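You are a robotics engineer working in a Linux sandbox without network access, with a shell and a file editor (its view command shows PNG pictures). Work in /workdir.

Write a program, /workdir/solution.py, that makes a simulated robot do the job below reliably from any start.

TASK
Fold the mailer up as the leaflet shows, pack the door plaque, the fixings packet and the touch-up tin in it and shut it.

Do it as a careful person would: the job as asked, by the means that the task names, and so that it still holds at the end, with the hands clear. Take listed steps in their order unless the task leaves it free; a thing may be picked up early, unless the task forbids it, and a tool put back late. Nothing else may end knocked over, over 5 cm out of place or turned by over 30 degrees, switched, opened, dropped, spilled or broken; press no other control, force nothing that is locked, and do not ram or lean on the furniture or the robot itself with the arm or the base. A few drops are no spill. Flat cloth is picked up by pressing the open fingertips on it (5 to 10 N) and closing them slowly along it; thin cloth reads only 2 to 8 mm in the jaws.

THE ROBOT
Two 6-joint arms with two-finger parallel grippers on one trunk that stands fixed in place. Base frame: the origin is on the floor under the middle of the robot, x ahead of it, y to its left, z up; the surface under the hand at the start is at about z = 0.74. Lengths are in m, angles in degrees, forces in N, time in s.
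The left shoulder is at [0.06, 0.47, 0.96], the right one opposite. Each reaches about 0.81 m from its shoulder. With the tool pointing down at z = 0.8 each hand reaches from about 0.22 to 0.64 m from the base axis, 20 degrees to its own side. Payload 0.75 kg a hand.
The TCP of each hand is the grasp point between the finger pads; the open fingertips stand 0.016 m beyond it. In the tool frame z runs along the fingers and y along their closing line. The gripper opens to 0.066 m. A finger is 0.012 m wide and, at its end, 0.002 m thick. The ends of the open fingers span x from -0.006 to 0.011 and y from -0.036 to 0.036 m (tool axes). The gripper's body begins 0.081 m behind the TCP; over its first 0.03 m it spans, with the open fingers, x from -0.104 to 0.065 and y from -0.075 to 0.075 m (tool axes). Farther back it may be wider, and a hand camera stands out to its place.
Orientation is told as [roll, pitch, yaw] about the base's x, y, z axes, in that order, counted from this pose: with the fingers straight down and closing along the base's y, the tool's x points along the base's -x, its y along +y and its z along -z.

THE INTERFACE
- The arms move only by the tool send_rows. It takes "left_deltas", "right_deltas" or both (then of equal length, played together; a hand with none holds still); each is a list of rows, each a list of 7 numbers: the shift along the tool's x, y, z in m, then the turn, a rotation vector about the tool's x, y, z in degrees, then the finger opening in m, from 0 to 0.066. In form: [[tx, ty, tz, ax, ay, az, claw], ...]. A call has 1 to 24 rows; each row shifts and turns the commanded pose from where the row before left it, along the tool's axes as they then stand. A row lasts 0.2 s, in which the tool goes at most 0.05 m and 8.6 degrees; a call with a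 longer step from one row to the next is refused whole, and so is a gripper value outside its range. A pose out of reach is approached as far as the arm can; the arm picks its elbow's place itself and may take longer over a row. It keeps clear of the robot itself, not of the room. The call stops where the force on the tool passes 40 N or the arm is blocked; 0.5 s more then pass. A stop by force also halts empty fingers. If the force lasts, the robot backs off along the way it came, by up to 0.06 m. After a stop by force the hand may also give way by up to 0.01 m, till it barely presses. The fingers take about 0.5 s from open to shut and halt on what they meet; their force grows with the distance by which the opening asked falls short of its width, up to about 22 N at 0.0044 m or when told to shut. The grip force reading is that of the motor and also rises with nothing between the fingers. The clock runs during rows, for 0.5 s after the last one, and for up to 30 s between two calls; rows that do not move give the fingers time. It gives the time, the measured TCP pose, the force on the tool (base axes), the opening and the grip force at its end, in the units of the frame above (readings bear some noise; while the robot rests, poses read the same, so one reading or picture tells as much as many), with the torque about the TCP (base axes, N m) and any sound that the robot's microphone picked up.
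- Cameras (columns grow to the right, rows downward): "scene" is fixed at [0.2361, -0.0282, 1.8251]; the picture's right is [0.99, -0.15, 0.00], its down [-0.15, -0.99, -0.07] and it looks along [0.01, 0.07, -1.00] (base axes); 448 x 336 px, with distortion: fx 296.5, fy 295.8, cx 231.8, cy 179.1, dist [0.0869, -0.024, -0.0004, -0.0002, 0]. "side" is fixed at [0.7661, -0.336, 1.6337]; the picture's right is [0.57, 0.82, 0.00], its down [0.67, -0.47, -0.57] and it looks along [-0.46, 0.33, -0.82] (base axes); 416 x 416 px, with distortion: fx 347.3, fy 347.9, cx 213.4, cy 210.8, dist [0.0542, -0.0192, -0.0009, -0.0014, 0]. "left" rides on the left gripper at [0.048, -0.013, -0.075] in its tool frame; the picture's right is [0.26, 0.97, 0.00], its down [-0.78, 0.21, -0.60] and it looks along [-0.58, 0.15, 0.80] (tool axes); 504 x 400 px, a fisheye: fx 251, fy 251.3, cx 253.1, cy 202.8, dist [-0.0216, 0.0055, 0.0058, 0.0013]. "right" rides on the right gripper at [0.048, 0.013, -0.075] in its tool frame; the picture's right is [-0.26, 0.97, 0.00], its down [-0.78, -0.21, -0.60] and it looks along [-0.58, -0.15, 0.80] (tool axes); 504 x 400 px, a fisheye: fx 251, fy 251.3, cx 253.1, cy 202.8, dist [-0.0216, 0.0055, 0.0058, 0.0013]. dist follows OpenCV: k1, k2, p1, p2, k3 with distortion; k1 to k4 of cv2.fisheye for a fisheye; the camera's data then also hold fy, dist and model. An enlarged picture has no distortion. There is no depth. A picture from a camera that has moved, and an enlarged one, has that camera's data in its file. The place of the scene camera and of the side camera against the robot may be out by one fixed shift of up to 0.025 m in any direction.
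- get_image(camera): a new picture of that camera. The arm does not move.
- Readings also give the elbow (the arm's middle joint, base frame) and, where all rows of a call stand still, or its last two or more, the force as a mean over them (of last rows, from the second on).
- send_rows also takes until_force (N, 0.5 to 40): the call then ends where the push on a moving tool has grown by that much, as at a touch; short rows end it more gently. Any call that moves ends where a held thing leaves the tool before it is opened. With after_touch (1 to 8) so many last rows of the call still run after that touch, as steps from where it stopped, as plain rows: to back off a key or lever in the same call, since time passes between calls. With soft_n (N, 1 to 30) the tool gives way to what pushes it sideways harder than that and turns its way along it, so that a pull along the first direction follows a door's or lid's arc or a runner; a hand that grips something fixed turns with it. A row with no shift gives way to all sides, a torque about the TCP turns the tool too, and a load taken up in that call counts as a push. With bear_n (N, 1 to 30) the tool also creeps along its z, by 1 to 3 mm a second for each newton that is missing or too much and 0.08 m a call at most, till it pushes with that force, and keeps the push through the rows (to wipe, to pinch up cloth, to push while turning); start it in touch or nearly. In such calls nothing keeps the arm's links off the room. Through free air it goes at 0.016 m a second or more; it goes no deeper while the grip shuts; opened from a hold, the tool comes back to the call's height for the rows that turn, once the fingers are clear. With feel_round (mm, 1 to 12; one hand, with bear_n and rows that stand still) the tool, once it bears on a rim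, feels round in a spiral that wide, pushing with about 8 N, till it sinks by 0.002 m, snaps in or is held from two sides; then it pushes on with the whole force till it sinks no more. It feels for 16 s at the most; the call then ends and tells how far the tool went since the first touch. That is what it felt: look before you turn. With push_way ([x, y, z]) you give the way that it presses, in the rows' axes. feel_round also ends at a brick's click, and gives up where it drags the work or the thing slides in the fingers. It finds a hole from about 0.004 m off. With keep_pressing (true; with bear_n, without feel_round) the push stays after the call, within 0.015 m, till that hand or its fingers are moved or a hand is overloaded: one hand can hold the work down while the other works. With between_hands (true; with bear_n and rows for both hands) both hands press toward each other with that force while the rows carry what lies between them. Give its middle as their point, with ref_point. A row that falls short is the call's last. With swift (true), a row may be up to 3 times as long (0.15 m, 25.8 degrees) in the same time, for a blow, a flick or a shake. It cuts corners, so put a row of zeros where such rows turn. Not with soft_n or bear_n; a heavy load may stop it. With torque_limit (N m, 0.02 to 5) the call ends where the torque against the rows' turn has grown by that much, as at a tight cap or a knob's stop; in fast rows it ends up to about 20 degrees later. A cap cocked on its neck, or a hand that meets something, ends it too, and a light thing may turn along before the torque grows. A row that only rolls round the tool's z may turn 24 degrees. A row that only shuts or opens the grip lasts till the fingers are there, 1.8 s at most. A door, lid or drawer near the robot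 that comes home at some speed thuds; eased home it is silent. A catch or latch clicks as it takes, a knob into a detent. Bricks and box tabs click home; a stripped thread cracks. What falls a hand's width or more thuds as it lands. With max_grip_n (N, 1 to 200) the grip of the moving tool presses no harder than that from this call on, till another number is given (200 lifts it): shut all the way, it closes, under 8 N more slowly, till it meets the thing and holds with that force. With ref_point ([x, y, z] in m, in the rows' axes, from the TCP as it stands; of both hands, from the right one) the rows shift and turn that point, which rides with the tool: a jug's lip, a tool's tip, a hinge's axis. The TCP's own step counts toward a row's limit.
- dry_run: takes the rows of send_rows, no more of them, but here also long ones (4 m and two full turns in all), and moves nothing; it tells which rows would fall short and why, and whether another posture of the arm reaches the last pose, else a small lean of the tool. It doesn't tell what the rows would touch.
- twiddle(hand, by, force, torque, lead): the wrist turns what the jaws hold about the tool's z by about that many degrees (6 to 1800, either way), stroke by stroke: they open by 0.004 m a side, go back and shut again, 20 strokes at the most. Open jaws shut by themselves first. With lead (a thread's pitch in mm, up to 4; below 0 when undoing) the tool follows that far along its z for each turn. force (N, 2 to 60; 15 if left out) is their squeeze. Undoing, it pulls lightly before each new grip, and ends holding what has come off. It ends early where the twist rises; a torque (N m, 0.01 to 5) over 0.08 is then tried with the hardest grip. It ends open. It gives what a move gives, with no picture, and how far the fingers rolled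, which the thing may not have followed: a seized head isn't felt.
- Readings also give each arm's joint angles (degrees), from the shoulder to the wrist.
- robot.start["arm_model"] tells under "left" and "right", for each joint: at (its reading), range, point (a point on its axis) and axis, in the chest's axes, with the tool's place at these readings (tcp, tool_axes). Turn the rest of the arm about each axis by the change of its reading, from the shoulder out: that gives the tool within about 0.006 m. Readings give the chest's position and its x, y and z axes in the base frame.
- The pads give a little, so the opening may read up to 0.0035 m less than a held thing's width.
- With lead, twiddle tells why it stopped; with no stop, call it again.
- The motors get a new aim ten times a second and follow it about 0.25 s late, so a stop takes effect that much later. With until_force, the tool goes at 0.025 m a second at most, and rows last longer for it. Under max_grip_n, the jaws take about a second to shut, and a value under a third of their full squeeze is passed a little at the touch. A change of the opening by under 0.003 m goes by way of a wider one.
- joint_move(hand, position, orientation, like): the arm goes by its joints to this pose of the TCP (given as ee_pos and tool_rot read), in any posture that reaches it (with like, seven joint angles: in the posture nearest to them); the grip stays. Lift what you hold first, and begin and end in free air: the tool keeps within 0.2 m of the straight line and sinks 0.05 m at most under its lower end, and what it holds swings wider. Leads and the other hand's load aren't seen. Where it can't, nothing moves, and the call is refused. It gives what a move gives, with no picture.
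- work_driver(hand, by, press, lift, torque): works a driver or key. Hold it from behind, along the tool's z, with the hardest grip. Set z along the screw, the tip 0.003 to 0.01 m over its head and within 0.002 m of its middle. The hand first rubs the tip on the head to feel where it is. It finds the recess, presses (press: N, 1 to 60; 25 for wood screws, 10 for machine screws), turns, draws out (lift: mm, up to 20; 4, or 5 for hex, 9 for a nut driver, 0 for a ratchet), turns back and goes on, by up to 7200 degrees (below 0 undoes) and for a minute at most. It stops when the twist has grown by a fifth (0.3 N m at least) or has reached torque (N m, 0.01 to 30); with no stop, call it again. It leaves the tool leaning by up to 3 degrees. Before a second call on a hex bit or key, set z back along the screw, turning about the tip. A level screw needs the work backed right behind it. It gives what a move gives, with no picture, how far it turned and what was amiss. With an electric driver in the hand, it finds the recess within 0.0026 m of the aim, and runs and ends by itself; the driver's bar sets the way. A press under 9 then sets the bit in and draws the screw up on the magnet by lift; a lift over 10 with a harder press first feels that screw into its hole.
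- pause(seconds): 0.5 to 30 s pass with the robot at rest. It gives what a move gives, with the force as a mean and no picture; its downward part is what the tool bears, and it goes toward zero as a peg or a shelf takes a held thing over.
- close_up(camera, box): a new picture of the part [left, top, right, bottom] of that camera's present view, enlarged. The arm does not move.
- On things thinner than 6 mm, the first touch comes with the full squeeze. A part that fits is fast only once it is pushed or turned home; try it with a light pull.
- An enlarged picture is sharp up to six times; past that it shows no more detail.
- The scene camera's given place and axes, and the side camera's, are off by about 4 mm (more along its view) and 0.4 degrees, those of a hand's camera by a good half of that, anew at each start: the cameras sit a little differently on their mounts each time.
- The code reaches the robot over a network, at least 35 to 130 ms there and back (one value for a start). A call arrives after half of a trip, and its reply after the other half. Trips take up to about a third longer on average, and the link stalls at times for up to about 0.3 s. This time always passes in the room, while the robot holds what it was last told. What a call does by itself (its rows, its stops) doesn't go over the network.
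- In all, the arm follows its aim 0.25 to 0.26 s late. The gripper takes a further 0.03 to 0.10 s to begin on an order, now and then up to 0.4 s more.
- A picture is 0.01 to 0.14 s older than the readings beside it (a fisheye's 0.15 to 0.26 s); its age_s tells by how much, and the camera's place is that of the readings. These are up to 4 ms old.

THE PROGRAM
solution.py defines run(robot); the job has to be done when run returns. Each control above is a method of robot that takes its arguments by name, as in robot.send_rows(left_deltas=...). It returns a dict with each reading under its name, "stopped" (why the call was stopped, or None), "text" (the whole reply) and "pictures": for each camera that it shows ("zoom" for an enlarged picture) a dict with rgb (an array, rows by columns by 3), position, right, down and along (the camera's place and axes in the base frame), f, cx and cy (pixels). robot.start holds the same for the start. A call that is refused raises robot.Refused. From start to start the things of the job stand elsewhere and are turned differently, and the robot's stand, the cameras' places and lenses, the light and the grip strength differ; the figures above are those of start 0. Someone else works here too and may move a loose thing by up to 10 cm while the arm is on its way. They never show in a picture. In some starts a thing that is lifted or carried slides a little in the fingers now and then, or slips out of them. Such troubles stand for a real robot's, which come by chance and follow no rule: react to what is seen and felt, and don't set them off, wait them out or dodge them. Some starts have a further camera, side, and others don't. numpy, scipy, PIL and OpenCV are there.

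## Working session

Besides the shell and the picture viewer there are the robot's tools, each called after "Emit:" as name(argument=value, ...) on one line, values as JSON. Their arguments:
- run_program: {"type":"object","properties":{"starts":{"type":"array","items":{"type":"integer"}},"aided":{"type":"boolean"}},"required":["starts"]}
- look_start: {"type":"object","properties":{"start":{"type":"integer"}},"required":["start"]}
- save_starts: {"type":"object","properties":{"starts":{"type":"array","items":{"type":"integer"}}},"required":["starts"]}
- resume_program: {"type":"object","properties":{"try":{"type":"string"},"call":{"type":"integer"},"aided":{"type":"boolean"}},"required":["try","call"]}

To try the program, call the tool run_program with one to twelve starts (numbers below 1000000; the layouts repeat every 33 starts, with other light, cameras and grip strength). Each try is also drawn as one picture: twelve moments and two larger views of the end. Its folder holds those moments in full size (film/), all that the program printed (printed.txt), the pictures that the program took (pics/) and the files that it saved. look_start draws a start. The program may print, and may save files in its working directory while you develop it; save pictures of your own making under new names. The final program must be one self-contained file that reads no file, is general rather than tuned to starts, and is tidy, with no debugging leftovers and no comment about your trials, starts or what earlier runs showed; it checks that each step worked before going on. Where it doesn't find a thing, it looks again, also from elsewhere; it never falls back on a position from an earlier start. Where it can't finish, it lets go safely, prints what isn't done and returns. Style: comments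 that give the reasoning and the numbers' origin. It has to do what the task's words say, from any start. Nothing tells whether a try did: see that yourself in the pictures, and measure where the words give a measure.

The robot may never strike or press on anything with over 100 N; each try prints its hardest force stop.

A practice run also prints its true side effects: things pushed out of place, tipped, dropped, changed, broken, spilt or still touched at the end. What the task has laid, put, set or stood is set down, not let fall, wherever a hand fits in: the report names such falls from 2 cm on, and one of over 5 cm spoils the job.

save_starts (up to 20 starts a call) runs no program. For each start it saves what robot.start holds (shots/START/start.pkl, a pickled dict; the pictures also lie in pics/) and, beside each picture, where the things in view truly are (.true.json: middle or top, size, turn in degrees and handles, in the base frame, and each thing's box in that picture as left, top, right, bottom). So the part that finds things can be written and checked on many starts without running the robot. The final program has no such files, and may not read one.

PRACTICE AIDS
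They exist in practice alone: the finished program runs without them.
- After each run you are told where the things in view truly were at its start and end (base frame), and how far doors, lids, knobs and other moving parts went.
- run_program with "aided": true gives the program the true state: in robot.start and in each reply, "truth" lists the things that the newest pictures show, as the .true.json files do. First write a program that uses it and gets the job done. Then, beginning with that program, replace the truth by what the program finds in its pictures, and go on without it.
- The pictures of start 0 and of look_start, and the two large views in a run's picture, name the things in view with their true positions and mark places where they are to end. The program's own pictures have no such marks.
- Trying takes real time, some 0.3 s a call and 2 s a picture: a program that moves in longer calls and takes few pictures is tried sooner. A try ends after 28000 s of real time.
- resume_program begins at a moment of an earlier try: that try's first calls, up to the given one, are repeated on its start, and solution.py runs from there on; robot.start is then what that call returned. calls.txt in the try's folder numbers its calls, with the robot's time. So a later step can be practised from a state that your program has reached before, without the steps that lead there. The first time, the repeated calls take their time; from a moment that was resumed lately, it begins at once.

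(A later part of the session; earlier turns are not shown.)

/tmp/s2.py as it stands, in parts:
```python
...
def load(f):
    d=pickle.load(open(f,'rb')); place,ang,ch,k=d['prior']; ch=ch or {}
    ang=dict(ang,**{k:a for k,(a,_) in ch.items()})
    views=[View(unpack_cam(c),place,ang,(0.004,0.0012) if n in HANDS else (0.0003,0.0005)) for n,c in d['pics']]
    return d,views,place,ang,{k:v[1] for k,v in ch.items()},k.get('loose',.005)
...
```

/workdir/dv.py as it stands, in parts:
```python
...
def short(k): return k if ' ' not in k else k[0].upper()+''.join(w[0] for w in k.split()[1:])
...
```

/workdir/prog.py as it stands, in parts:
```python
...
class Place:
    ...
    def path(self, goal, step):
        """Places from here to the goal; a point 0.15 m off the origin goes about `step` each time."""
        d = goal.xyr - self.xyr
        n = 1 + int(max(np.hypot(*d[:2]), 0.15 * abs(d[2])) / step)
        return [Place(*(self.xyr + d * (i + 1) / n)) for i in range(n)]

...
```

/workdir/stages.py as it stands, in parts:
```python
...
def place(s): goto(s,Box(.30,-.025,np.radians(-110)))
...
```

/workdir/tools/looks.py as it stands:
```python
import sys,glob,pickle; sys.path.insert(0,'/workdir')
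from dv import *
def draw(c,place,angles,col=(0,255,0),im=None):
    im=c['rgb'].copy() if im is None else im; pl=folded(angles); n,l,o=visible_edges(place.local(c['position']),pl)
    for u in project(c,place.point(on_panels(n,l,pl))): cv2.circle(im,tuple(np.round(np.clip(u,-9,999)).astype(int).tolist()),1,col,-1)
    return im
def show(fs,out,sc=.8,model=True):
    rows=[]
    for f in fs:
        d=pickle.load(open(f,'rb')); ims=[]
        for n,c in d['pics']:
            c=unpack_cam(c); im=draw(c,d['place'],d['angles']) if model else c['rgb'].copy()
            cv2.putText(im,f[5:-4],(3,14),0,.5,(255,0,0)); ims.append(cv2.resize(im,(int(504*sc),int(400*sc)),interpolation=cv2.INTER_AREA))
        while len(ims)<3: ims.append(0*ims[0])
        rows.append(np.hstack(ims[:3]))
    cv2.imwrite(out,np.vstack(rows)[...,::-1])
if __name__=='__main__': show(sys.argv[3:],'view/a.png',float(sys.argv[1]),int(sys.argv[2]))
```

Emit:
run_program(starts=[27,3,14,9,22,8,30,31], aided=true)

```text
start 27: the program ran to its end; ended at 532 s after 324 calls; force stops 1, the hardest at 40 N; side effects: mailer right side is still touched; mailer right inner is still touched; picture: runs/105_start27/film.png
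truly, at the start (base frame, m): mailer middle [0.324, -0.002, 0.741], turned -87.0 degrees; door plaque middle [0.3, 0.336, 0.748], turned 127.0 degrees; mailer inside top [0.328, -0.002, 0.743], turned -87.0 degrees; fixings packet middle [0.381, -0.291, 0.748], turned 132.0 degrees; touch-up tin middle [0.486, -0.314, 0.748], turned -162.0 degrees; mailer left back ear middle [0.403, 0.116, 0.741], turned to 0.0 degrees (shut 90.0, open 0.0); mailer left lid wing middle [0.49, 0.112, 0.741], turned to 0.0 degrees (shut 90.0, open 0.0); mailer left outer wall middle [0.317, 0.124, 0.741], turned to -0.0 degrees (shut 90.0, open 0.0); mailer left wall top middle [0.316, 0.16, 0.741], turned to 0.0 degrees (shut 90.0, open 0.0); mailer back wall middle [0.41, 0.002, 0.741], turned to -0.0 degrees (shut 90.0, open 0.0); mailer left inner wall middle [0.314, 0.195, 0.741], turned to 0.0 degrees (shut 90.0, open 0.0); mailer lid middle [0.495, 0.006, 0.741], turned to -0.0 degrees (shut 90.0, open 0.0); mailer left front ear middle [0.233, 0.107, 0.741], turned to -0.0 degrees (shut 90.0, open 0.0); mailer tuck flap middle [0.576, 0.011, 0.741], turned to -0.0 degrees (shut 90.0, open 0.0); mailer front wall middle [0.238, -0.006, 0.741], turned to 0.0 degrees (shut 90.0, open 0.0); mailer right back ear middle [0.414, -0.111, 0.741], turned to 0.0 degrees (shut 90.0, open 0.0)
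truly, at the end (base frame, m): mailer middle [0.335, -0.006, 0.747], turned -86.0 degrees; door plaque middle [0.33, -0.008, 0.756], turned -89.0 degrees; mailer inside top [0.339, -0.006, 0.748], turned -86.0 degrees; fixings packet middle [0.327, 0.024, 0.774], turned -83.0 degrees; touch-up tin middle [0.349, -0.044, 0.77], turned -19.0 degrees; mailer right inner wall middle [0.341, -0.095, 0.776], turned to 98.7 degrees (shut 90.0, open 0.0); mailer right outer wall middle [0.342, -0.102, 0.774], turned to 89.6 degrees (shut 90.0, open 0.0); mailer right front ear middle [0.308, -0.1, 0.775], turned to 89.4 degrees (shut 90.0, open 0.0); mailer right wall top middle [0.342, -0.1, 0.807], turned to 81.6 degrees (shut 90.0, open 0.0); mailer right back ear middle [0.375, -0.096, 0.775], turned to 89.4 degrees (shut 90.0, open 0.0); mailer right lid wing middle [0.387, -0.091, 0.862], turned to 93.2 degrees (shut 90.0, open 0.0); mailer left lid wing middle [0.39, 0.095, 0.871], turned to 21.0 degrees (shut 90.0, open 0.0); mailer front wall middle [0.278, -0.012, 0.779], turned to 84.2 degrees (shut 90.0, open 0.0); mailer back wall middle [0.393, -0.005, 0.779], turned to 83.8 degrees (shut 90.0, open 0.0); mailer lid middle [0.405, -0.009, 0.863], turned to -3.0 degrees (shut 90.0, open 0.0); mailer left back ear middle [0.363, 0.084, 0.786], turned to 89.4 degrees (shut 90.0, open 0.0)
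truly, parts that move: mailer left back ear turns from 90 (shut) to 0 (open) degrees: 0 at the start, 0 to 163.8 on the way, 89.4 at the end; mailer left lid wing turns from 90 (shut) to 0 (open) degrees: 0 at the start, -3.6 to 22.8 on the way, 21 at the end; mailer left outer wall turns from 90 (shut) to 0 (open) degrees: -0 at the start, -0.2 to 90.4 on the way, 89.5 at the end; mailer left wall top turns from 90 (shut) to 0 (open) degrees: 0 at the start, 0 to 90.2 on the way, 84.5 at the end; mailer back wall turns from 90 (shut) to 0 (open) degrees: -0 at the start, -0.1 to 90.5 on the way, 83.8 at the end; mailer left inner wall turns from 90 (shut) to 0 (open) degrees: 0 at the start, -0.1 to 109.9 on the way, 94.8 at the end; mailer lid turns from 90 (shut) to 0 (open) degrees: -0 at the start, -47.5 to 10 on the way, -3 at the end; mailer left front ear turns from 90 (shut) to 0 (open) degrees: -0 at the start, -32.9 to 162.1 on the way, 89.4 at the end
FAILED in left_wing: Trouble('the left wing crease stands at 21 degrees, not 80 to 115')

start 3: the program ran to its end; ended at 628 s after 379 calls; force stops 0; side effects: none; picture: runs/105_start3/film.png
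truly, at the start (base frame, m): mailer middle [0.31, -0.024, 0.741], turned -67.0 degrees; door plaque middle [0.455, 0.358, 0.748], turned -46.0 degrees; mailer inside top [0.313, -0.023, 0.743], turned -67.0 degrees; fixings packet middle [0.566, -0.276, 0.748], turned -33.0 degrees; touch-up tin middle [0.415, -0.314, 0.748], turned -36.0 degrees; mailer right inner wall middle [0.387, -0.206, 0.741], turned to 0.0 degrees (shut 90.0, open 0.0); mailer right wall top middle [0.373, -0.173, 0.741], turned to 0.0 degrees (shut 90.0, open 0.0); mailer right outer wall middle [0.359, -0.14, 0.741], turned to -0.0 degrees (shut 90.0, open 0.0); mailer right front ear middle [0.276, -0.162, 0.741], turned to -0.0 degrees (shut 90.0, open 0.0); mailer right back ear middle [0.432, -0.096, 0.741], turned to 0.0 degrees (shut 90.0, open 0.0); mailer left outer wall middle [0.261, 0.092, 0.741], turned to -0.0 degrees (shut 90.0, open 0.0); mailer front wall middle [0.23, -0.058, 0.741], turned to 0.0 degrees (shut 90.0, open 0.0); mailer left wall top middle [0.247, 0.125, 0.741], turned to 0.0 degrees (shut 90.0, open 0.0); mailer right lid wing middle [0.509, -0.055, 0.741], turned to 0.0 degrees (shut 90.0, open 0.0); mailer left back ear middle [0.344, 0.114, 0.741], turned to 0.0 degrees (shut 90.0, open 0.0); mailer back wall middle [0.39, 0.009, 0.741], turned to -0.0 degrees (shut 90.0, open 0.0)
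truly, at the end (base frame, m): mailer middle [0.356, -0.003, 0.741], turned -99.0 degrees; door plaque middle [0.36, 0.005, 0.751], turned -99.0 degrees; mailer inside top [0.36, -0.003, 0.743], turned -99.0 degrees; fixings packet middle [0.354, 0.033, 0.767], turned 84.0 degrees; touch-up tin middle [0.364, -0.039, 0.767], turned 115.0 degrees; mailer right lid wing middle [0.391, -0.09, 0.862], turned to 92.5 degrees (shut 90.0, open 0.0); mailer right wall top middle [0.342, -0.092, 0.807], turned to 78.3 degrees (shut 90.0, open 0.0); mailer left lid wing middle [0.417, 0.07, 0.862], turned to 90.9 degrees (shut 90.0, open 0.0); mailer left wall top middle [0.371, 0.087, 0.807], turned to 77.8 degrees (shut 90.0, open 0.0); mailer right outer wall middle [0.341, -0.095, 0.774], turned to 89.6 degrees (shut 90.0, open 0.0); mailer right front ear middle [0.308, -0.086, 0.775], turned to 89.4 degrees (shut 90.0, open 0.0); mailer right inner wall middle [0.342, -0.088, 0.776], turned to 100.9 degrees (shut 90.0, open 0.0); mailer right back ear middle [0.376, -0.097, 0.775], turned to 89.4 degrees (shut 90.0, open 0.0); mailer left front ear middle [0.337, 0.092, 0.775], turned to 89.4 degrees (shut 90.0, open 0.0); mailer left outer wall middle [0.372, 0.09, 0.774], turned to 89.6 degrees (shut 90.0, open 0.0); mailer left inner wall middle [0.371, 0.083, 0.776], turned to 101.5 degrees (shut 90.0, open 0.0)
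truly, parts that move: mailer right inner wall turns from 90 (shut) to 0 (open) degrees: 0 at the start, -0.1 to 104.2 on the way, 100.9 at the end; mailer right wall top turns from 90 (shut) to 0 (open) degrees: 0 at the start, 0 to 84 on the way, 78.3 at the end; mailer right outer wall turns from 90 (shut) to 0 (open) degrees: -0 at the start, -0 to 90.5 on the way, 89.6 at the end; mailer right front ear turns from 90 (shut) to 0 (open) degrees: -0 at the start, -34.6 to 164.3 on the way, 89.4 at the end; mailer right back ear turns from 90 (shut) to 0 (open) degrees: 0 at the start, 0 to 158 on the way, 89.4 at the end; mailer left outer wall turns from 90 (shut) to 0 (open) degrees: -0 at the start, -0.1 to 90.4 on the way, 89.6 at the end; mailer front wall turns from 90 (shut) to 0 (open) degrees: 0 at the start, 0 to 150.6 on the way, 82.7 at the end; mailer left wall top turns from 90 (shut) to 0 (open) degrees: 0 at the start, 0 to 79.6 on the way, 77.8 at the end
ok

start 14: the program ran to its end; ended at 587 s after 361 calls; force stops 0; side effects: none; picture: runs/105_start14/film.png
truly, at the start (base frame, m): mailer middle [0.278, 0.001, 0.741], turned -83.0 degrees; door plaque middle [0.465, 0.377, 0.748], turned 162.0 degrees; mailer inside top [0.282, 0.001, 0.743], turned -83.0 degrees; fixings packet middle [0.541, -0.153, 0.748], turned 17.0 degrees; touch-up tin middle [0.436, -0.398, 0.748], turned 71.0 degrees; mailer right inner wall middle [0.303, -0.195, 0.741], turned to 0.0 degrees (shut 90.0, open 0.0); mailer right wall top middle [0.299, -0.16, 0.741], turned to 0.0 degrees (shut 90.0, open 0.0); mailer right back ear middle [0.377, -0.102, 0.741], turned to 0.0 degrees (shut 90.0, open 0.0); mailer right outer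 wall middle [0.294, -0.124, 0.741], turned to -0.0 degrees (shut 90.0, open 0.0); mailer left back ear middle [0.348, 0.124, 0.741], turned to 0.0 degrees (shut 90.0, open 0.0); mailer left outer wall middle [0.262, 0.126, 0.741], turned to -0.0 degrees (shut 90.0, open 0.0); mailer left wall top middle [0.258, 0.161, 0.741], turned to 0.0 degrees (shut 90.0, open 0.0); mailer left inner wall middle [0.254, 0.196, 0.741], turned to 0.0 degrees (shut 90.0, open 0.0); mailer right lid wing middle [0.462, -0.083, 0.741], turned to 0.0 degrees (shut 90.0, open 0.0); mailer left lid wing middle [0.435, 0.127, 0.741], turned to 0.0 degrees (shut 90.0, open 0.0); mailer back wall middle [0.364, 0.011, 0.741], turned to -0.0 degrees (shut 90.0, open 0.0)
truly, at the end (base frame, m): mailer middle [0.342, 0.004, 0.741], turned -97.0 degrees; door plaque middle [0.339, -0.002, 0.751], turned 82.0 degrees; mailer inside top [0.346, 0.004, 0.743], turned -97.0 degrees; fixings packet middle [0.345, 0.038, 0.767], turned 85.0 degrees; touch-up tin middle [0.346, -0.033, 0.767], turned -122.0 degrees; mailer right lid wing middle [0.379, -0.081, 0.862], turned to 94.3 degrees (shut 90.0, open 0.0); mailer left lid wing middle [0.399, 0.079, 0.862], turned to 91.6 degrees (shut 90.0, open 0.0); mailer left wall top middle [0.354, 0.094, 0.807], turned to 85.4 degrees (shut 90.0, open 0.0); mailer right wall top middle [0.331, -0.085, 0.807], turned to 79.5 degrees (shut 90.0, open 0.0); mailer left front ear middle [0.321, 0.098, 0.775], turned to 89.4 degrees (shut 90.0, open 0.0); mailer left outer wall middle [0.354, 0.097, 0.774], turned to 89.5 degrees (shut 90.0, open 0.0); mailer left inner wall middle [0.353, 0.09, 0.775], turned to 93.9 degrees (shut 90.0, open 0.0); mailer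 right outer wall middle [0.331, -0.089, 0.774], turned to 89.6 degrees (shut 90.0, open 0.0); mailer right front ear middle [0.298, -0.081, 0.775], turned to 89.4 degrees (shut 90.0, open 0.0); mailer right inner wall middle [0.332, -0.082, 0.776], turned to 99.8 degrees (shut 90.0, open 0.0); mailer right back ear middle [0.365, -0.09, 0.775], turned to 89.4 degrees (shut 90.0, open 0.0)
truly, parts that move: mailer right inner wall turns from 90 (shut) to 0 (open) degrees: 0 at the start, 0 to 110.4 on the way, 99.8 at the end; mailer right wall top turns from 90 (shut) to 0 (open) degrees: 0 at the start, 0 to 88.3 on the way, 79.5 at the end; mailer right back ear turns from 90 (shut) to 0 (open) degrees: 0 at the start, 0 to 157.9 on the way, 89.4 at the end; mailer right outer wall turns from 90 (shut) to 0 (open) degrees: -0 at the start, -0 to 90.4 on the way, 89.6 at the end; mailer left back ear turns from 90 (shut) to 0 (open) degrees: 0 at the start, 0 to 163.6 on the way, 89.4 at the end; mailer left outer wall turns from 90 (shut) to 0 (open) degrees: -0 at the start, -0.2 to 90.4 on the way, 89.5 at the end; mailer left wall top turns from 90 (shut) to 0 (open) degrees: 0 at the start, 0 to 93.2 on the way, 85.4 at the end; mailer left inner wall turns from 90 (shut) to 0 (open) degrees: 0 at the start, 0 to 102.9 on the way, 93.9 at the end
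ok

start 9: the program ran to its end; ended at 145 s after 105 calls; force stops 0; side effects: mailer is still touched; picture: runs/105_start9/film.png
truly, at the start (base frame, m): mailer middle [0.313, 0.031, 0.741], turned -60.0 degrees; door plaque middle [0.442, 0.286, 0.748], turned -54.0 degrees; mailer inside top [0.316, 0.033, 0.743], turned -60.0 degrees; fixings packet middle [0.285, -0.203, 0.748], turned 90.0 degrees; touch-up tin middle [0.42, -0.276, 0.748], turned -68.0 degrees; mailer back wall middle [0.388, 0.074, 0.741], turned to -0.0 degrees (shut 90.0, open 0.0); mailer lid middle [0.462, 0.116, 0.741], turned to -0.0 degrees (shut 90.0, open 0.0); mailer left back ear middle [0.33, 0.172, 0.741], turned to 0.0 degrees (shut 90.0, open 0.0); mailer left lid wing middle [0.409, 0.208, 0.741], turned to 0.0 degrees (shut 90.0, open 0.0); mailer tuck flap middle [0.532, 0.156, 0.741], turned to -0.0 degrees (shut 90.0, open 0.0); mailer left outer wall middle [0.25, 0.14, 0.741], turned to -0.0 degrees (shut 90.0, open 0.0); mailer right lid wing middle [0.514, 0.024, 0.741], turned to 0.0 degrees (shut 90.0, open 0.0); mailer right back ear middle [0.443, -0.026, 0.741], turned to 0.0 degrees (shut 90.0, open 0.0); mailer right inner wall middle [0.41, -0.14, 0.741], turned to 0.0 degrees (shut 90.0, open 0.0); mailer left wall top middle [0.232, 0.171, 0.741], turned to 0.0 degrees (shut 90.0, open 0.0); mailer right wall top middle [0.393, -0.11, 0.741], turned to 0.0 degrees (shut 90.0, open 0.0)
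truly, at the end (base frame, m): mailer middle [0.303, -0.021, 0.741], turned -111.0 degrees; door plaque middle [0.302, 0.363, 0.748], turned 31.0 degrees; mailer inside top [0.306, -0.022, 0.743], turned -111.0 degrees; fixings packet middle [0.5, -0.357, 0.748], turned 59.0 degrees; touch-up tin middle [0.394, -0.438, 0.748], turned -106.0 degrees; mailer back wall middle [0.384, -0.052, 0.742], turned to 0.7 degrees (shut 90.0, open 0.0); mailer right back ear middle [0.341, -0.158, 0.742], turned to 0.1 degrees (shut 90.0, open 0.0); mailer right outer wall middle [0.257, -0.139, 0.742], turned to 0.1 degrees (shut 90.0, open 0.0); mailer right wall top middle [0.244, -0.172, 0.742], turned to 0.2 degrees (shut 90.0, open 0.0); mailer front wall middle [0.222, 0.01, 0.742], turned to 0.1 degrees (shut 90.0, open 0.0); mailer right front ear middle [0.182, -0.097, 0.742], turned to 0.0 degrees (shut 90.0, open 0.0); mailer lid middle [0.463, -0.083, 0.742], turned to -1.1 degrees (shut 90.0, open 0.0); mailer right lid wing middle [0.425, -0.181, 0.747], turned to 12.9 degrees (shut 90.0, open 0.0); mailer right inner wall middle [0.232, -0.205, 0.742], turned to -0.0 degrees (shut 90.0, open 0.0); mailer left back ear middle [0.423, 0.054, 0.742], turned to 0.2 degrees (shut 90.0, open 0.0); mailer left outer wall middle [0.348, 0.096, 0.742], turned to 0.0 degrees (shut 90.0, open 0.0)
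truly, parts that move: mailer back wall turns from 90 (shut) to 0 (open) degrees: -0 at the start, -0.1 to 0.7 on the way, 0.7 at the end; mailer lid turns from 90 (shut) to 0 (open) degrees: -0 at the start, -1.1 to 0.1 on the way, -1.1 at the end; mailer left back ear turns from 90 (shut) to 0 (open) degrees: 0 at the start, 0 to 0.2 on the way, 0.2 at the end; mailer left lid wing turns from 90 (shut) to 0 (open) degrees: 0 at the start, 0 to 0.3 on the way, 0.3 at the end; mailer tuck flap turns from 90 (shut) to 0 (open) degrees: -0 at the start, -0 to 0.2 on the way, 0.2 at the end; mailer left outer wall turns from 90 (shut) to 0 (open) degrees: -0 at the start, -0 to 0.1 on the way, 0 at the end; mailer right lid wing turns from 90 (shut) to 0 (open) degrees: 0 at the start, 0 to 34.7 on the way, 12.9 at the end; mailer right back ear turns from 90 (shut) to 0 (open) degrees: 0 at the start, 0 to 0.1 on the way, 0.1 at the end
FAILED in lift_back: Trouble('the back crease stands at -0 degrees, not 16 to 45')

start 22: the program ran to its end; ended at 51 s after 43 calls; force stops 0; side effects: none; picture: runs/105_start22/film.png
truly, at the start (base frame, m): mailer middle [0.39, 0.137, 0.742], turned -88.0 degrees; door plaque middle [0.461, 0.417, 0.748], turned 144.0 degrees; mailer inside top [0.394, 0.137, 0.743], turned -88.0 degrees; fixings packet middle [0.317, -0.137, 0.748], turned -17.0 degrees; touch-up tin middle [0.597, -0.042, 0.748], turned 175.0 degrees; mailer left inner wall middle [0.384, 0.334, 0.742], turned to 0.0 degrees (shut 90.0, open 0.0); mailer left wall top middle [0.385, 0.299, 0.742], turned to 0.0 degrees (shut 90.0, open 0.0); mailer left outer wall middle [0.386, 0.263, 0.742], turned to 0.0 degrees (shut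 90.0, open 0.0); mailer left back ear middle [0.472, 0.254, 0.742], turned to 0.0 degrees (shut 90.0, open 0.0); mailer right inner wall middle [0.396, -0.06, 0.741], turned to 0.0 degrees (shut 90.0, open 0.0); mailer right wall top middle [0.395, -0.024, 0.742], turned to 0.0 degrees (shut 90.0, open 0.0); mailer right outer wall middle [0.394, 0.011, 0.742], turned to -0.0 degrees (shut 90.0, open 0.0); mailer right front ear middle [0.308, 0.021, 0.742], turned to -0.0 degrees (shut 90.0, open 0.0); mailer left lid wing middle [0.558, 0.248, 0.742], turned to 0.0 degrees (shut 90.0, open 0.0); mailer left front ear middle [0.302, 0.248, 0.742], turned to -0.0 degrees (shut 90.0, open 0.0); mailer right back ear middle [0.479, 0.026, 0.742], turned to -0.0 degrees (shut 90.0, open 0.0)
truly, at the end (base frame, m): mailer middle [0.39, 0.137, 0.742], turned -88.0 degrees; door plaque middle [0.297, 0.36, 0.75], turned -149.0 degrees; mailer inside top [0.394, 0.137, 0.743], turned -88.0 degrees; fixings packet middle [0.412, -0.147, 0.748], turned -24.0 degrees; touch-up tin middle [0.597, -0.042, 0.748], turned 175.0 degrees; mailer left inner wall middle [0.384, 0.334, 0.742], turned to -0.0 degrees (shut 90.0, open 0.0); mailer right inner wall middle [0.396, -0.06, 0.742], turned to -0.0 degrees (shut 90.0, open 0.0); mailer left wall top middle [0.385, 0.299, 0.742], turned to -0.0 degrees (shut 90.0, open 0.0); mailer left front ear middle [0.302, 0.248, 0.742], turned to 0.0 degrees (shut 90.0, open 0.0); mailer right wall top middle [0.395, -0.024, 0.742], turned to -0.0 degrees (shut 90.0, open 0.0); mailer left outer wall middle [0.386, 0.263, 0.742], turned to 0.0 degrees (shut 90.0, open 0.0); mailer right front ear middle [0.308, 0.021, 0.742], turned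 to -0.0 degrees (shut 90.0, open 0.0); mailer right outer wall middle [0.394, 0.011, 0.742], turned to -0.0 degrees (shut 90.0, open 0.0); mailer left back ear middle [0.472, 0.254, 0.742], turned to -0.0 degrees (shut 90.0, open 0.0); mailer right back ear middle [0.479, 0.026, 0.742], turned to -0.0 degrees (shut 90.0, open 0.0); mailer front wall middle [0.304, 0.135, 0.742], turned to 0.0 degrees (shut 90.0, open 0.0)
truly, parts that move: mailer left inner wall turns from 90 (shut) to 0 (open) degrees: 0 at the start, 0 to 0 on the way, -0 at the end; mailer left wall top turns from 90 (shut) to 0 (open) degrees: 0 at the start, 0 to 0 on the way, -0 at the end; mailer left outer wall turns from 90 (shut) to 0 (open) degrees: 0 at the start, 0 to 0 on the way, 0 at the end; mailer left back ear turns from 90 (shut) to 0 (open) degrees: 0 at the start, 0 to 0 on the way, -0 at the end; mailer right inner wall turns from 90 (shut) to 0 (open) degrees: 0 at the start, 0 to 0 on the way, -0 at the end; mailer right wall top turns from 90 (shut) to 0 (open) degrees: 0 at the start, 0 to 0 on the way, -0 at the end; mailer right outer wall turns from 90 (shut) to 0 (open) degrees: -0 at the start, -0 to -0 on the way, -0 at the end; mailer right front ear turns from 90 (shut) to 0 (open) degrees: -0 at the start, -0 to -0 on the way, -0 at the end
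FAILED in clear_table: Trouble('the fixings packet is out of reach')

start 8: the program ran to its end; ended at 587 s after 358 calls; force stops 2, the hardest at 45 N; side effects: none; picture: runs/105_start8/film.png
truly, at the start (base frame, m): mailer middle [0.289, -0.03, 0.741], turned -78.0 degrees; door plaque middle [0.52, 0.224, 0.748], turned 157.0 degrees; mailer inside top [0.292, -0.029, 0.743], turned -78.0 degrees; fixings packet middle [0.575, -0.38, 0.748], turned 175.0 degrees; touch-up tin middle [0.463, -0.189, 0.748], turned 29.0 degrees; mailer right inner wall middle [0.329, -0.223, 0.741], turned to 0.0 degrees (shut 90.0, open 0.0); mailer right wall top middle [0.322, -0.188, 0.741], turned to 0.0 degrees (shut 90.0, open 0.0); mailer right outer wall middle [0.314, -0.153, 0.741], turned to -0.0 degrees (shut 90.0, open 0.0); mailer right back ear middle [0.395, -0.124, 0.741], turned to 0.0 degrees (shut 90.0, open 0.0); mailer right front ear middle [0.228, -0.158, 0.741], turned to -0.0 degrees (shut 90.0, open 0.0); mailer right lid wing middle [0.478, -0.098, 0.741], turned to 0.0 degrees (shut 90.0, open 0.0); mailer back wall middle [0.373, -0.012, 0.741], turned to -0.0 degrees (shut 90.0, open 0.0); mailer left outer wall middle [0.263, 0.094, 0.741], turned to -0.0 degrees (shut 90.0, open 0.0); mailer left wall top middle [0.256, 0.129, 0.741], turned to 0.0 degrees (shut 90.0, open 0.0); mailer left back ear middle [0.349, 0.099, 0.741], turned to 0.0 degrees (shut 90.0, open 0.0); mailer left inner wall middle [0.248, 0.163, 0.741], turned to 0.0 degrees (shut 90.0, open 0.0)
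truly, at the end (base frame, m): mailer middle [0.348, 0.013, 0.741], turned -97.0 degrees; door plaque middle [0.349, 0.011, 0.751], turned 82.0 degrees; mailer inside top [0.352, 0.012, 0.743], turned -97.0 degrees; fixings packet middle [0.345, 0.05, 0.767], turned -100.0 degrees; touch-up tin middle [0.343, -0.024, 0.767], turned -178.0 degrees; mailer left lid wing middle [0.412, 0.101, 0.861], turned to 55.7 degrees (shut 90.0, open 0.0); mailer left wall top middle [0.36, 0.102, 0.807], turned to 83.2 degrees (shut 90.0, open 0.0); mailer right lid wing middle [0.386, -0.073, 0.862], turned to 93.0 degrees (shut 90.0, open 0.0); mailer left front ear middle [0.326, 0.106, 0.775], turned to 89.4 degrees (shut 90.0, open 0.0); mailer right wall top middle [0.337, -0.077, 0.807], turned to 82.6 degrees (shut 90.0, open 0.0); mailer left outer wall middle [0.36, 0.106, 0.774], turned to 89.5 degrees (shut 90.0, open 0.0); mailer left inner wall middle [0.359, 0.099, 0.775], turned to 96.1 degrees (shut 90.0, open 0.0); mailer left back ear middle [0.393, 0.098, 0.775], turned to 89.4 degrees (shut 90.0, open 0.0); mailer right outer wall middle [0.337, -0.08, 0.774], turned to 89.5 degrees (shut 90.0, open 0.0); mailer right front ear middle [0.304, -0.072, 0.775], turned to 89.4 degrees (shut 90.0, open 0.0); mailer right inner wall middle [0.338, -0.073, 0.775], turned to 96.7 degrees (shut 90.0, open 0.0)
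truly, parts that move: mailer right inner wall turns from 90 (shut) to 0 (open) degrees: 0 at the start, 0 to 104.9 on the way, 96.7 at the end; mailer right wall top turns from 90 (shut) to 0 (open) degrees: 0 at the start, 0 to 87.2 on the way, 82.6 at the end; mailer right outer wall turns from 90 (shut) to 0 (open) degrees: -0 at the start, -0 to 90.6 on the way, 89.5 at the end; mailer right back ear turns from 90 (shut) to 0 (open) degrees: 0 at the start, 0 to 158.6 on the way, 89.4 at the end; mailer right front ear turns from 90 (shut) to 0 (open) degrees: -0 at the start, -29.2 to 165.9 on the way, 89.4 at the end; mailer right lid wing turns from 90 (shut) to 0 (open) degrees: 0 at the start, -17.4 to 166.5 on the way, 93 at the end; mailer back wall turns from 90 (shut) to 0 (open) degrees: -0 at the start, -0 to 89.2 on the way, 83 at the end; mailer left outer wall turns from 90 (shut) to 0 (open) degrees: -0 at the start, -0 to 90.4 on the way, 89.5 at the end
ok

start 30: the program ran to its end; ended at 114 s after 75 calls; force stops 0; side effects: none; picture: runs/105_start30/film.png
truly, at the start (base frame, m): mailer middle [0.356, -0.012, 0.741], turned -80.0 degrees; door plaque middle [0.379, 0.424, 0.748], turned 151.0 degrees; mailer inside top [0.36, -0.011, 0.743], turned -80.0 degrees; fixings packet middle [0.566, -0.168, 0.748], turned -155.0 degrees; touch-up tin middle [0.46, -0.358, 0.748], turned 175.0 degrees; mailer left outer wall middle [0.335, 0.113, 0.741], turned to -0.0 degrees (shut 90.0, open 0.0); mailer left wall top middle [0.329, 0.148, 0.741], turned to 0.0 degrees (shut 90.0, open 0.0); mailer right wall top middle [0.384, -0.171, 0.741], turned to 0.0 degrees (shut 90.0, open 0.0); mailer right inner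 wall middle [0.39, -0.206, 0.741], turned to 0.0 degrees (shut 90.0, open 0.0); mailer right outer wall middle [0.378, -0.136, 0.741], turned to -0.0 degrees (shut 90.0, open 0.0); mailer left inner wall middle [0.323, 0.183, 0.741], turned to 0.0 degrees (shut 90.0, open 0.0); mailer left back ear middle [0.421, 0.115, 0.741], turned to 0.0 degrees (shut 90.0, open 0.0); mailer left front ear middle [0.253, 0.086, 0.741], turned to -0.0 degrees (shut 90.0, open 0.0); mailer right front ear middle [0.292, -0.138, 0.741], turned to -0.0 degrees (shut 90.0, open 0.0); mailer right back ear middle [0.459, -0.109, 0.741], turned to 0.0 degrees (shut 90.0, open 0.0); mailer back wall middle [0.442, 0.003, 0.741], turned to -0.0 degrees (shut 90.0, open 0.0)
truly, at the end (base frame, m): mailer middle [0.356, -0.012, 0.741], turned -80.0 degrees; door plaque middle [0.306, 0.364, 0.748], turned 88.0 degrees; mailer inside top [0.36, -0.011, 0.743], turned -80.0 degrees; fixings packet middle [0.566, -0.168, 0.748], turned -155.0 degrees; touch-up tin middle [0.46, -0.358, 0.748], turned 175.0 degrees; mailer right inner wall middle [0.39, -0.206, 0.741], turned to 0.0 degrees (shut 90.0, open 0.0); mailer left inner wall middle [0.323, 0.183, 0.741], turned to 0.0 degrees (shut 90.0, open 0.0); mailer right wall top middle [0.384, -0.171, 0.741], turned to 0.0 degrees (shut 90.0, open 0.0); mailer right front ear middle [0.292, -0.138, 0.741], turned to -0.0 degrees (shut 90.0, open 0.0); mailer left wall top middle [0.329, 0.148, 0.741], turned to 0.0 degrees (shut 90.0, open 0.0); mailer right outer wall middle [0.378, -0.136, 0.741], turned to -0.0 degrees (shut 90.0, open 0.0); mailer left outer wall middle [0.335, 0.113, 0.741], turned to -0.0 degrees (shut 90.0, open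 0.0); mailer left front ear middle [0.253, 0.086, 0.741], turned to -0.0 degrees (shut 90.0, open 0.0); mailer left back ear middle [0.421, 0.115, 0.741], turned to 0.0 degrees (shut 90.0, open 0.0); name slat middle [0.31, -0.69, 0.761], turned -90.0 degrees; mailer right back ear middle [0.459, -0.109, 0.741], turned to 0.0 degrees (shut 90.0, open 0.0)
truly, parts that move: mailer left outer wall turns from 90 (shut) to 0 (open) degrees: -0 at the start, -0 to -0 on the way, -0 at the end; mailer left wall top turns from 90 (shut) to 0 (open) degrees: 0 at the start, 0 to 0 on the way, 0 at the end; mailer right wall top turns from 90 (shut) to 0 (open) degrees: 0 at the start, 0 to 0 on the way, 0 at the end; mailer right inner wall turns from 90 (shut) to 0 (open) degrees: 0 at the start, 0 to 0 on the way, 0 at the end; mailer right outer wall turns from 90 (shut) to 0 (open) degrees: -0 at the start, -0 to -0 on the way, -0 at the end; mailer left inner wall turns from 90 (shut) to 0 (open) degrees: 0 at the start, 0 to 0 on the way, 0 at the end; mailer left back ear turns from 90 (shut) to 0 (open) degrees: 0 at the start, 0 to 0 on the way, 0 at the end; mailer left front ear turns from 90 (shut) to 0 (open) degrees: -0 at the start, -0 to -0 on the way, -0 at the end
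FAILED in clear_table: Trouble('the fixings packet could not be picked up')

start 31: the program ran to its end; ended at 255 s after 163 calls; force stops 0; side effects: mailer back is still touched; mailer lid is still touched; mailer right dust is still touched; picture: runs/105_start31/film.png
truly, at the start (base frame, m): mailer middle [0.298, -0.017, 0.741], turned -104.0 degrees; door plaque middle [0.433, 0.394, 0.748], turned -149.0 degrees; mailer inside top [0.302, -0.018, 0.743], turned -104.0 degrees; fixings packet middle [0.399, -0.238, 0.748], turned 16.0 degrees; touch-up tin middle [0.497, -0.404, 0.748], turned -79.0 degrees; mailer right lid wing middle [0.439, -0.161, 0.741], turned to 0.0 degrees (shut 90.0, open 0.0); mailer right back ear middle [0.353, -0.148, 0.741], turned to 0.0 degrees (shut 90.0, open 0.0); mailer right inner wall middle [0.251, -0.209, 0.741], turned to 0.0 degrees (shut 90.0, open 0.0); mailer right wall top middle [0.259, -0.175, 0.741], turned to 0.0 degrees (shut 90.0, open 0.0); mailer right outer wall middle [0.268, -0.14, 0.741], turned to -0.0 degrees (shut 90.0, open 0.0); mailer lid middle [0.464, -0.058, 0.741], turned to -0.0 degrees (shut 90.0, open 0.0); mailer left front ear middle [0.242, 0.113, 0.741], turned to -0.0 degrees (shut 90.0, open 0.0); mailer left outer wall middle [0.328, 0.105, 0.741], turned to -0.0 degrees (shut 90.0, open 0.0); mailer left wall top middle [0.336, 0.14, 0.741], turned to 0.0 degrees (shut 90.0, open 0.0); mailer tuck flap middle [0.543, -0.078, 0.741], turned to -0.0 degrees (shut 90.0, open 0.0); mailer front wall middle [0.214, 0.003, 0.741], turned to -0.0 degrees (shut 90.0, open 0.0)
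truly, at the end (base frame, m): mailer middle [0.378, -0.001, 0.742], turned -94.0 degrees; door plaque middle [0.298, 0.355, 0.748], turned 88.0 degrees; mailer inside top [0.382, -0.002, 0.743], turned -94.0 degrees; fixings packet middle [0.384, -0.439, 0.748], turned 59.0 degrees; touch-up tin middle [0.497, -0.404, 0.748], turned -79.0 degrees; mailer right back ear middle [0.424, -0.119, 0.773], turned to 1.0 degrees (shut 90.0, open 0.0); mailer right lid wing middle [0.426, -0.111, 0.859], turned to 1.7 degrees (shut 90.0, open 0.0); mailer right outer wall middle [0.369, -0.127, 0.742], turned to 0.3 degrees (shut 90.0, open 0.0); mailer left front ear middle [0.327, 0.116, 0.772], turned to -11.7 degrees (shut 90.0, open 0.0); mailer back wall middle [0.432, -0.005, 0.774], turned to 89.6 degrees (shut 90.0, open 0.0); mailer left inner wall middle [0.393, 0.195, 0.742], turned to -0.0 degrees (shut 90.0, open 0.0); mailer lid middle [0.435, -0.006, 0.859], turned to -1.9 degrees (shut 90.0, open 0.0); mailer right wall top middle [0.366, -0.163, 0.742], turned to 0.2 degrees (shut 90.0, open 0.0); mailer left wall top middle [0.39, 0.16, 0.742], turned to 0.7 degrees (shut 90.0, open 0.0); mailer left outer wall middle [0.388, 0.124, 0.742], turned to 0.0 degrees (shut 90.0, open 0.0); mailer right front ear middle [0.307, -0.109, 0.772], turned to -19.4 degrees (shut 90.0, open 0.0)
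truly, parts that move: mailer right lid wing turns from 90 (shut) to 0 (open) degrees: 0 at the start, -0.6 to 32.8 on the way, 1.7 at the end; mailer right back ear turns from 90 (shut) to 0 (open) degrees: 0 at the start, 0 to 1.3 on the way, 1 at the end; mailer right inner wall turns from 90 (shut) to 0 (open) degrees: 0 at the start, 0 to 0 on the way, -0 at the end; mailer right wall top turns from 90 (shut) to 0 (open) degrees: 0 at the start, 0 to 0.3 on the way, 0.2 at the end; mailer right outer wall turns from 90 (shut) to 0 (open) degrees: -0 at the start, -0 to 0.8 on the way, 0.3 at the end; mailer lid turns from 90 (shut) to 0 (open) degrees: -0 at the start, -3.1 to 9.4 on the way, -1.9 at the end; mailer left front ear turns from 90 (shut) to 0 (open) degrees: -0 at the start, -45 to 0.1 on the way, -11.7 at the end; mailer left outer wall turns from 90 (shut) to 0 (open) degrees: -0 at the start, -0 to 0.6 on the way, 0 at the end
FAILED in left_side: Trouble('the left front ear does not stay folded in')
```

```bash
cd /workdir; for s in 3 14 8 27; do echo "--- $s"; grep -v "^  [lrFs ~]" runs/105_start$s/log.txt | sed -n '/== right_wing/,$p' | grep -v "^==" | cut -c1-150 | tail -n 13; done
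```

```text
--- 3
#40 follow_mailer:1168 451s moved[1,0,0] err[-1.  -0.4  0.1] Lfe=89(+6) sh0.79
#41 pack:1378 466s moved[2,1,0] err[-1.2  0.3 -0.3] Lfe=89(+6) sh0.69
#42 packet right [495,-361,30] 0.63 [0.3 2.4 0.1]
#43 follow_mailer:1168 485s moved[1,0,0] err[-1.1 -0.  -0.2] Lfe=89(+6) sh0.75
#44 pack:1378 498s moved[1,0,0] err[-0.8 -0.3 -0.2] Lfe=89(+6) sh0.71
#45 up tin right [389,-440,6] 0.75 [-1.6  1.8  0. ]
#46 follow_mailer:1168 520s moved[1,0,0] err[-0.9 -0.4 -0.2] Lfe=89(+6) sh0.76
#47 pack:1378 534s moved[3,0,1] err[-1.1 -0.4  0. ] Lfe=89(+6) sh0.78
#48 left_wing:1631 547s moved[8,2,0] err[-0.2 -1.3  0.2] TILT2  sh0.57
#49 fold_wing:1611 567s moved[1,3,-1] err[ 0.2 -0.4  0.1] TILT2 Lw=91(+0) lid=-22(+1) sh0.41
#50 bring_lid_forward:1646 597s moved[-10,1,3] err[-0.4  0.2 -0.1] lid=2(-1) sh0.70
#51 shut_lid:1675 627s moved[-4,6,-11] err[-1.1 -0.8  0.2] Lfe=89(+7) sh0.54
wall 1122 {'send_rows': 813, 'close_up': 51, 'get_image': 186, 'pause': 29}
--- 14
#39 follow_mailer:1168 418s moved[1,2,0] err[-0.5 -1.3 -0.1] Lt=86(-5) Li=94(+7) sh0.64
#40 pack:1378 431s moved[-1,-12,1] err[-0.7 -0.4 -0. ] Lt=86(-5) Li=94(+7) sh0.65
#41 packet right [519,-457,149] 0.75 [-1.4 -0.1 -0.6]
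#42 follow_mailer:1168 451s moved[1,0,0] err[-0.4 -0.2 -0.1] Lt=86(-5) Li=94(+7) sh0.72
#43 pack:1378 464s moved[1,0,0] err[-0.5 -0.3 -0.1] Lt=86(-7) Li=94(+7) sh0.70
#44 up tin right [389,-441,-2] 0.78 [-2.4  0.5  0. ]
#45 follow_mailer:1168 486s moved[0,0,0] err[-0.3 -0.2 -0.1] Lt=86(-7) Li=94(+7) sh0.72
#46 pack:1378 499s moved[2,-1,1] err[-0.7 -0.4 -0.1] Lt=86(-8) Li=94(+7) sh0.61
#47 left_wing:1631 512s moved[4,3,0] err[ 0.7  0.6 -0. ] TILT2 Rt=80(-5) Lt=86(-8) sh0.52
#48 fold_wing:1611 532s moved[2,1,-1] err[1.7 0.2 0.5] TILT3 Rt=80(-6) Lw=92(+2) lid=-25(-1) sh0.47
#49 bring_lid_forward:1646 558s moved[-10,0,2] err[ 0.5  0.9 -0.1] Rt=80(-6) lid=-0(+0) Lt=85(-8) sh0.73
#50 shut_lid:1675 587s moved[-5,7,-11] err[-1.9  5.4  3.9] Lt=85(-8) Rt=80(-7) Li=94(+7) sh0.21
wall 1061 {'send_rows': 751, 'close_up': 48, 'get_image': 192, 'pause': 26}
--- 8
#38 follow_mailer:1168 414s moved[1,2,0] err[-0.4 -1.6  0.3] Li=96(+6) sh0.75
#39 pack:1378 428s moved[-1,-5,1] err[ 0.8 -1.8  0.2] Li=96(+6) sh0.47
#40 packet right [580,-379,177] 0.57 [2.2 0.5 1.6]
#41 follow_mailer:1168 446s moved[-1,2,0] err[-1.  -2.3  0.1] Rfe=89(+5) Li=96(+6) sh0.65
#42 pack:1378 459s moved[-1,2,0] err[ 0.7 -2.   0.1] Rfe=89(+5) Li=96(+6) sh0.35
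#43 up tin right [388,-438,-2] 0.67 [-2.6  0.4  0. ]
#44 follow_mailer:1168 480s moved[-1,2,0] err[-0.9 -2.6  0. ] Li=96(+6) sh0.56
#45 pack:1378 494s moved[1,1,1] err[-1.1 -2.2 -0.1] Li=96(+6) Lbe=89(-5) Rt=80(-5) sh0.43
#46 left_wing:1631 508s moved[4,4,0] err[-3.5 -2.2  0.1] TILT3 Rt=82(-7) sh0.27
#47 fold_wing:1611 528s moved[5,6,-2] err[-3.8 -2.3  0.1] TILT5 Rt=83(-9) Lw=57(+51) Lbe=89(-5) sh0.33
#48 bring_lid_forward:1646 557s moved[-10,1,4] err[-0.7 -1.7  0.1] Rt=83(-9) Lw=57(+52) lid=-0(-0) sh0.64
#49 shut_lid:1675 586s moved[-3,7,-10] err[ 0.9  1.8 -0. ] Lw=56(+53) Lfe=89(+5) Rt=83(-9) Li=96(+6) Lbe=89(-5) sh0.42
wall 1083 {'send_rows': 786, 'close_up': 50, 'get_image': 177, 'pause': 29}
--- 27
#37 follow_mailer:1168 412s moved[0,-2,0] err[ 0.3  2.3 -0.1] Li=95(+6) sh0.67
#38 pack:1378 426s moved[-2,-7,1] err[-0.1  1.9 -0.1] Li=95(+6) sh0.71
#39 packet right [387,-440,61] 0.76 [-0.5  3.1  0.5]
#40 follow_mailer:1168 447s moved[0,-2,0] err[0.2 7.3 0. ] Li=95(+6) sh0.60
#41 pack:1378 462s moved[0,-2,0] err[ 0.4  2.1 -0. ] Lt=84(-7) Li=95(+6) sh0.69
#42 up tin right [501,-363,0] 0.79 [-0.5  0.9  0. ]
#43 follow_mailer:1168 482s moved[0,-2,0] err[ 0.4  2.1 -0.1] Lt=84(-7) Li=95(+6) sh0.61
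#44 pack:1378 496s moved[2,-3,0] err[ 0.1  2.2 -0. ] Lt=84(-7) Li=95(+6) sh0.69
#45 left_wing:1631 510s moved[5,-1,0] err[ 2.2  3.3 -0.6] TILT2 Lt=84(-7) sh0.70
#46 fold_wing:1611 530s moved[-2,-7,2] err[ 2.1  0.2 -0.6] TILT4 Lw=21(-0) back=84(+7) lid=-3(-12) sh0.53
FAILED Trouble('the left wing crease stands at 21 degrees, not 80 to 115')

wall 956 {'send_rows': 666, 'close_up': 50, 'get_image': 180, 'pause': 20}
```

View /workdir/runs/105_start3/film.png

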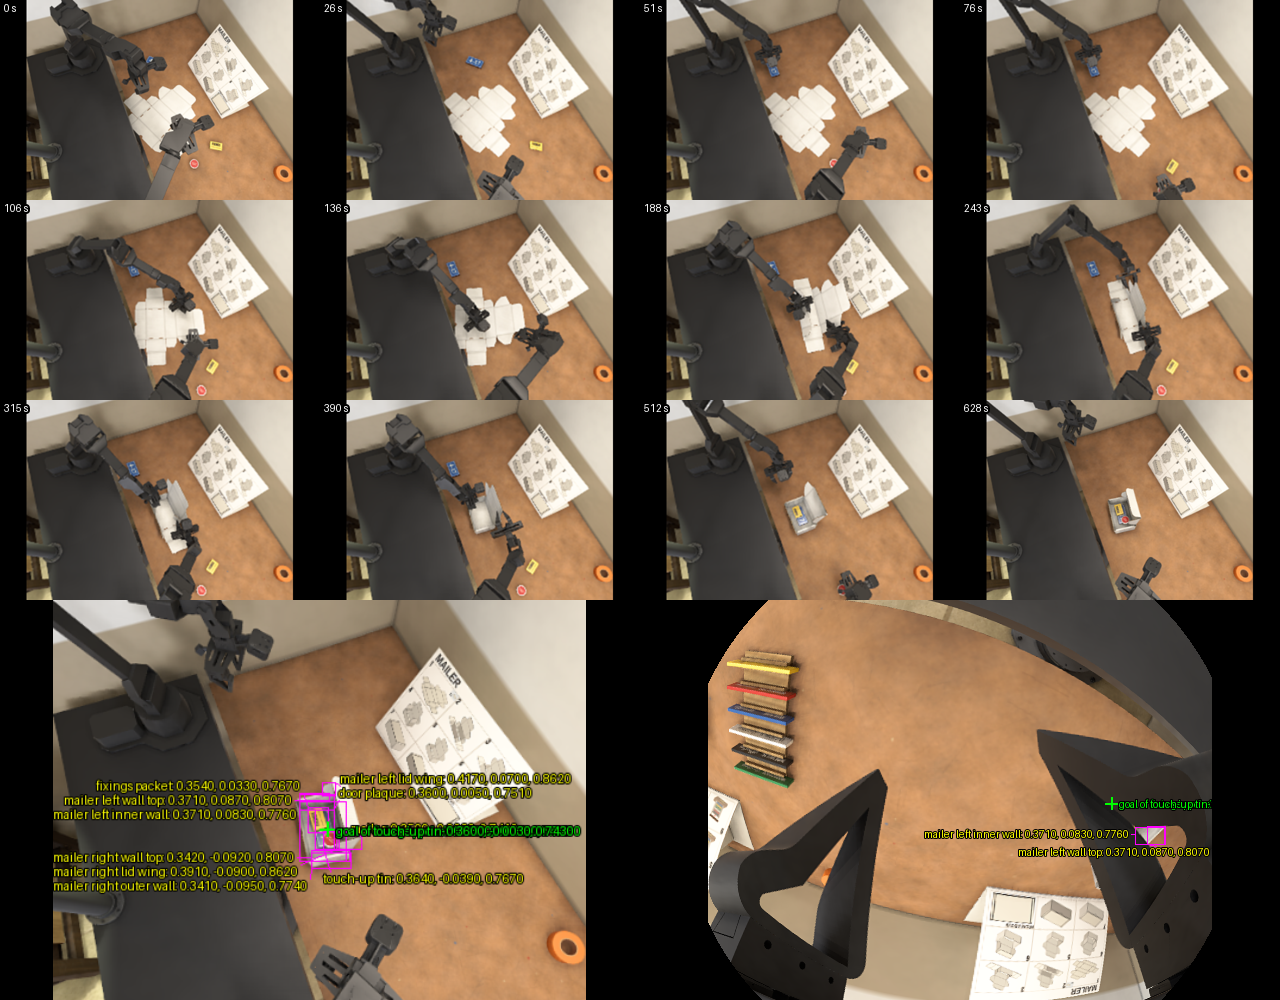

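```bash
cd /workdir; python3 tools/looks.py .8 1 runs/105_start3/look049.pkl runs/105_start3/look050.pkl runs/105_start3/look051.pkl; for s in 3 14 8; do python3 - <<E
import sys; sys.path.insert(0,'/workdir')
from dv import *
j,n,_=pickle.load(open('runs/105_start$s/ck_shut_lid.pkl','rb')); print({short(k):round(v) for k,v in j.angle.items()},n)
j,n,_=pickle.load(open('runs/105_start$s/ck_bring_lid_forward.pkl','rb')); print({short(k):round(v) for k,v in j.angle.items()},n,j.place.xyr*[1000,1000,57.3])
E
done; grep -h "lid=\|tuck=" runs/105_start{3,14,8}/log.txt | grep -E "crease_tuck" | cut -c1-130
```

```text
{'Rw': 92, 'back': 82, 'lid': 94, 'front': 83, 'Lfe': 96, 'Rfe': 90, 'Lbe': 92, 'Lo': 91, 'Lt': 77, 'Li': 101, 'Rbe': 87, 'Ro': 87, 'Rt': 77, 'Ri': 100, 'tuck': 82, 'Lw': 91} 379
{'Rw': 92, 'back': 83, 'lid': 2, 'front': 83, 'Lfe': 96, 'Rfe': 91, 'Lbe': 92, 'Lo': 90, 'Lt': 77, 'Li': 101, 'Rbe': 87, 'Ro': 89, 'Rt': 76, 'Ri': 100, 'tuck': 45, 'Lw': 91} 361 [347.7  -8.3 -88.3]
{'Rw': 90, 'back': 83, 'lid': 90, 'front': 86, 'Lfe': 92, 'Rfe': 94, 'Lbe': 90, 'Lo': 91, 'Lt': 78, 'Li': 101, 'Rbe': 93, 'Ro': 85, 'Rt': 73, 'Ri': 100, 'tuck': 81, 'Lw': 91} 361
{'Rw': 90, 'back': 84, 'lid': 0, 'front': 84, 'Lfe': 92, 'Rfe': 94, 'Lbe': 90, 'Lo': 89, 'Lt': 78, 'Li': 101, 'Rbe': 91, 'Ro': 88, 'Rt': 73, 'Ri': 100, 'tuck': 47, 'Lw': 91} 343 [338.9   1.1 -85.8]
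{'Rw': 93, 'back': 82, 'lid': 89, 'front': 81, 'Lfe': 95, 'Rfe': 94, 'Lbe': 84, 'Lo': 89, 'Lt': 79, 'Li': 102, 'Rbe': 91, 'Ro': 86, 'Rt': 74, 'Ri': 99, 'tuck': 82, 'Lw': 108} 358
{'Rw': 93, 'back': 83, 'lid': -1, 'front': 86, 'Lfe': 93, 'Rfe': 94, 'Lbe': 84, 'Lo': 90, 'Lt': 79, 'Li': 102, 'Rbe': 91, 'Ro': 86, 'Rt': 74, 'Ri': 99, 'tuck': 45, 'Lw': 108} 340 [341.7   8.4 -86.5]
#35 crease_tuck:1598 401s moved[-2,-2,-2] err[-1.4 -0.2 -0.3] Lfe=89(+5) Rw=9(-1) lid=-20(-1) tuck=44(+1) sh0.74
#34 crease_tuck:1598 368s moved[0,0,0] err[-0.3 -1.2 -0.2] Li=94(+7) Lt=87(-6) lid=-21(+1) tuck=45(-2) sh0.75
#33 crease_tuck:1598 364s moved[0,-1,0] err[ 0.7 -1.1  0. ] Li=96(+6) lid=-21(+1) tuck=44(-3) sh0.64
```

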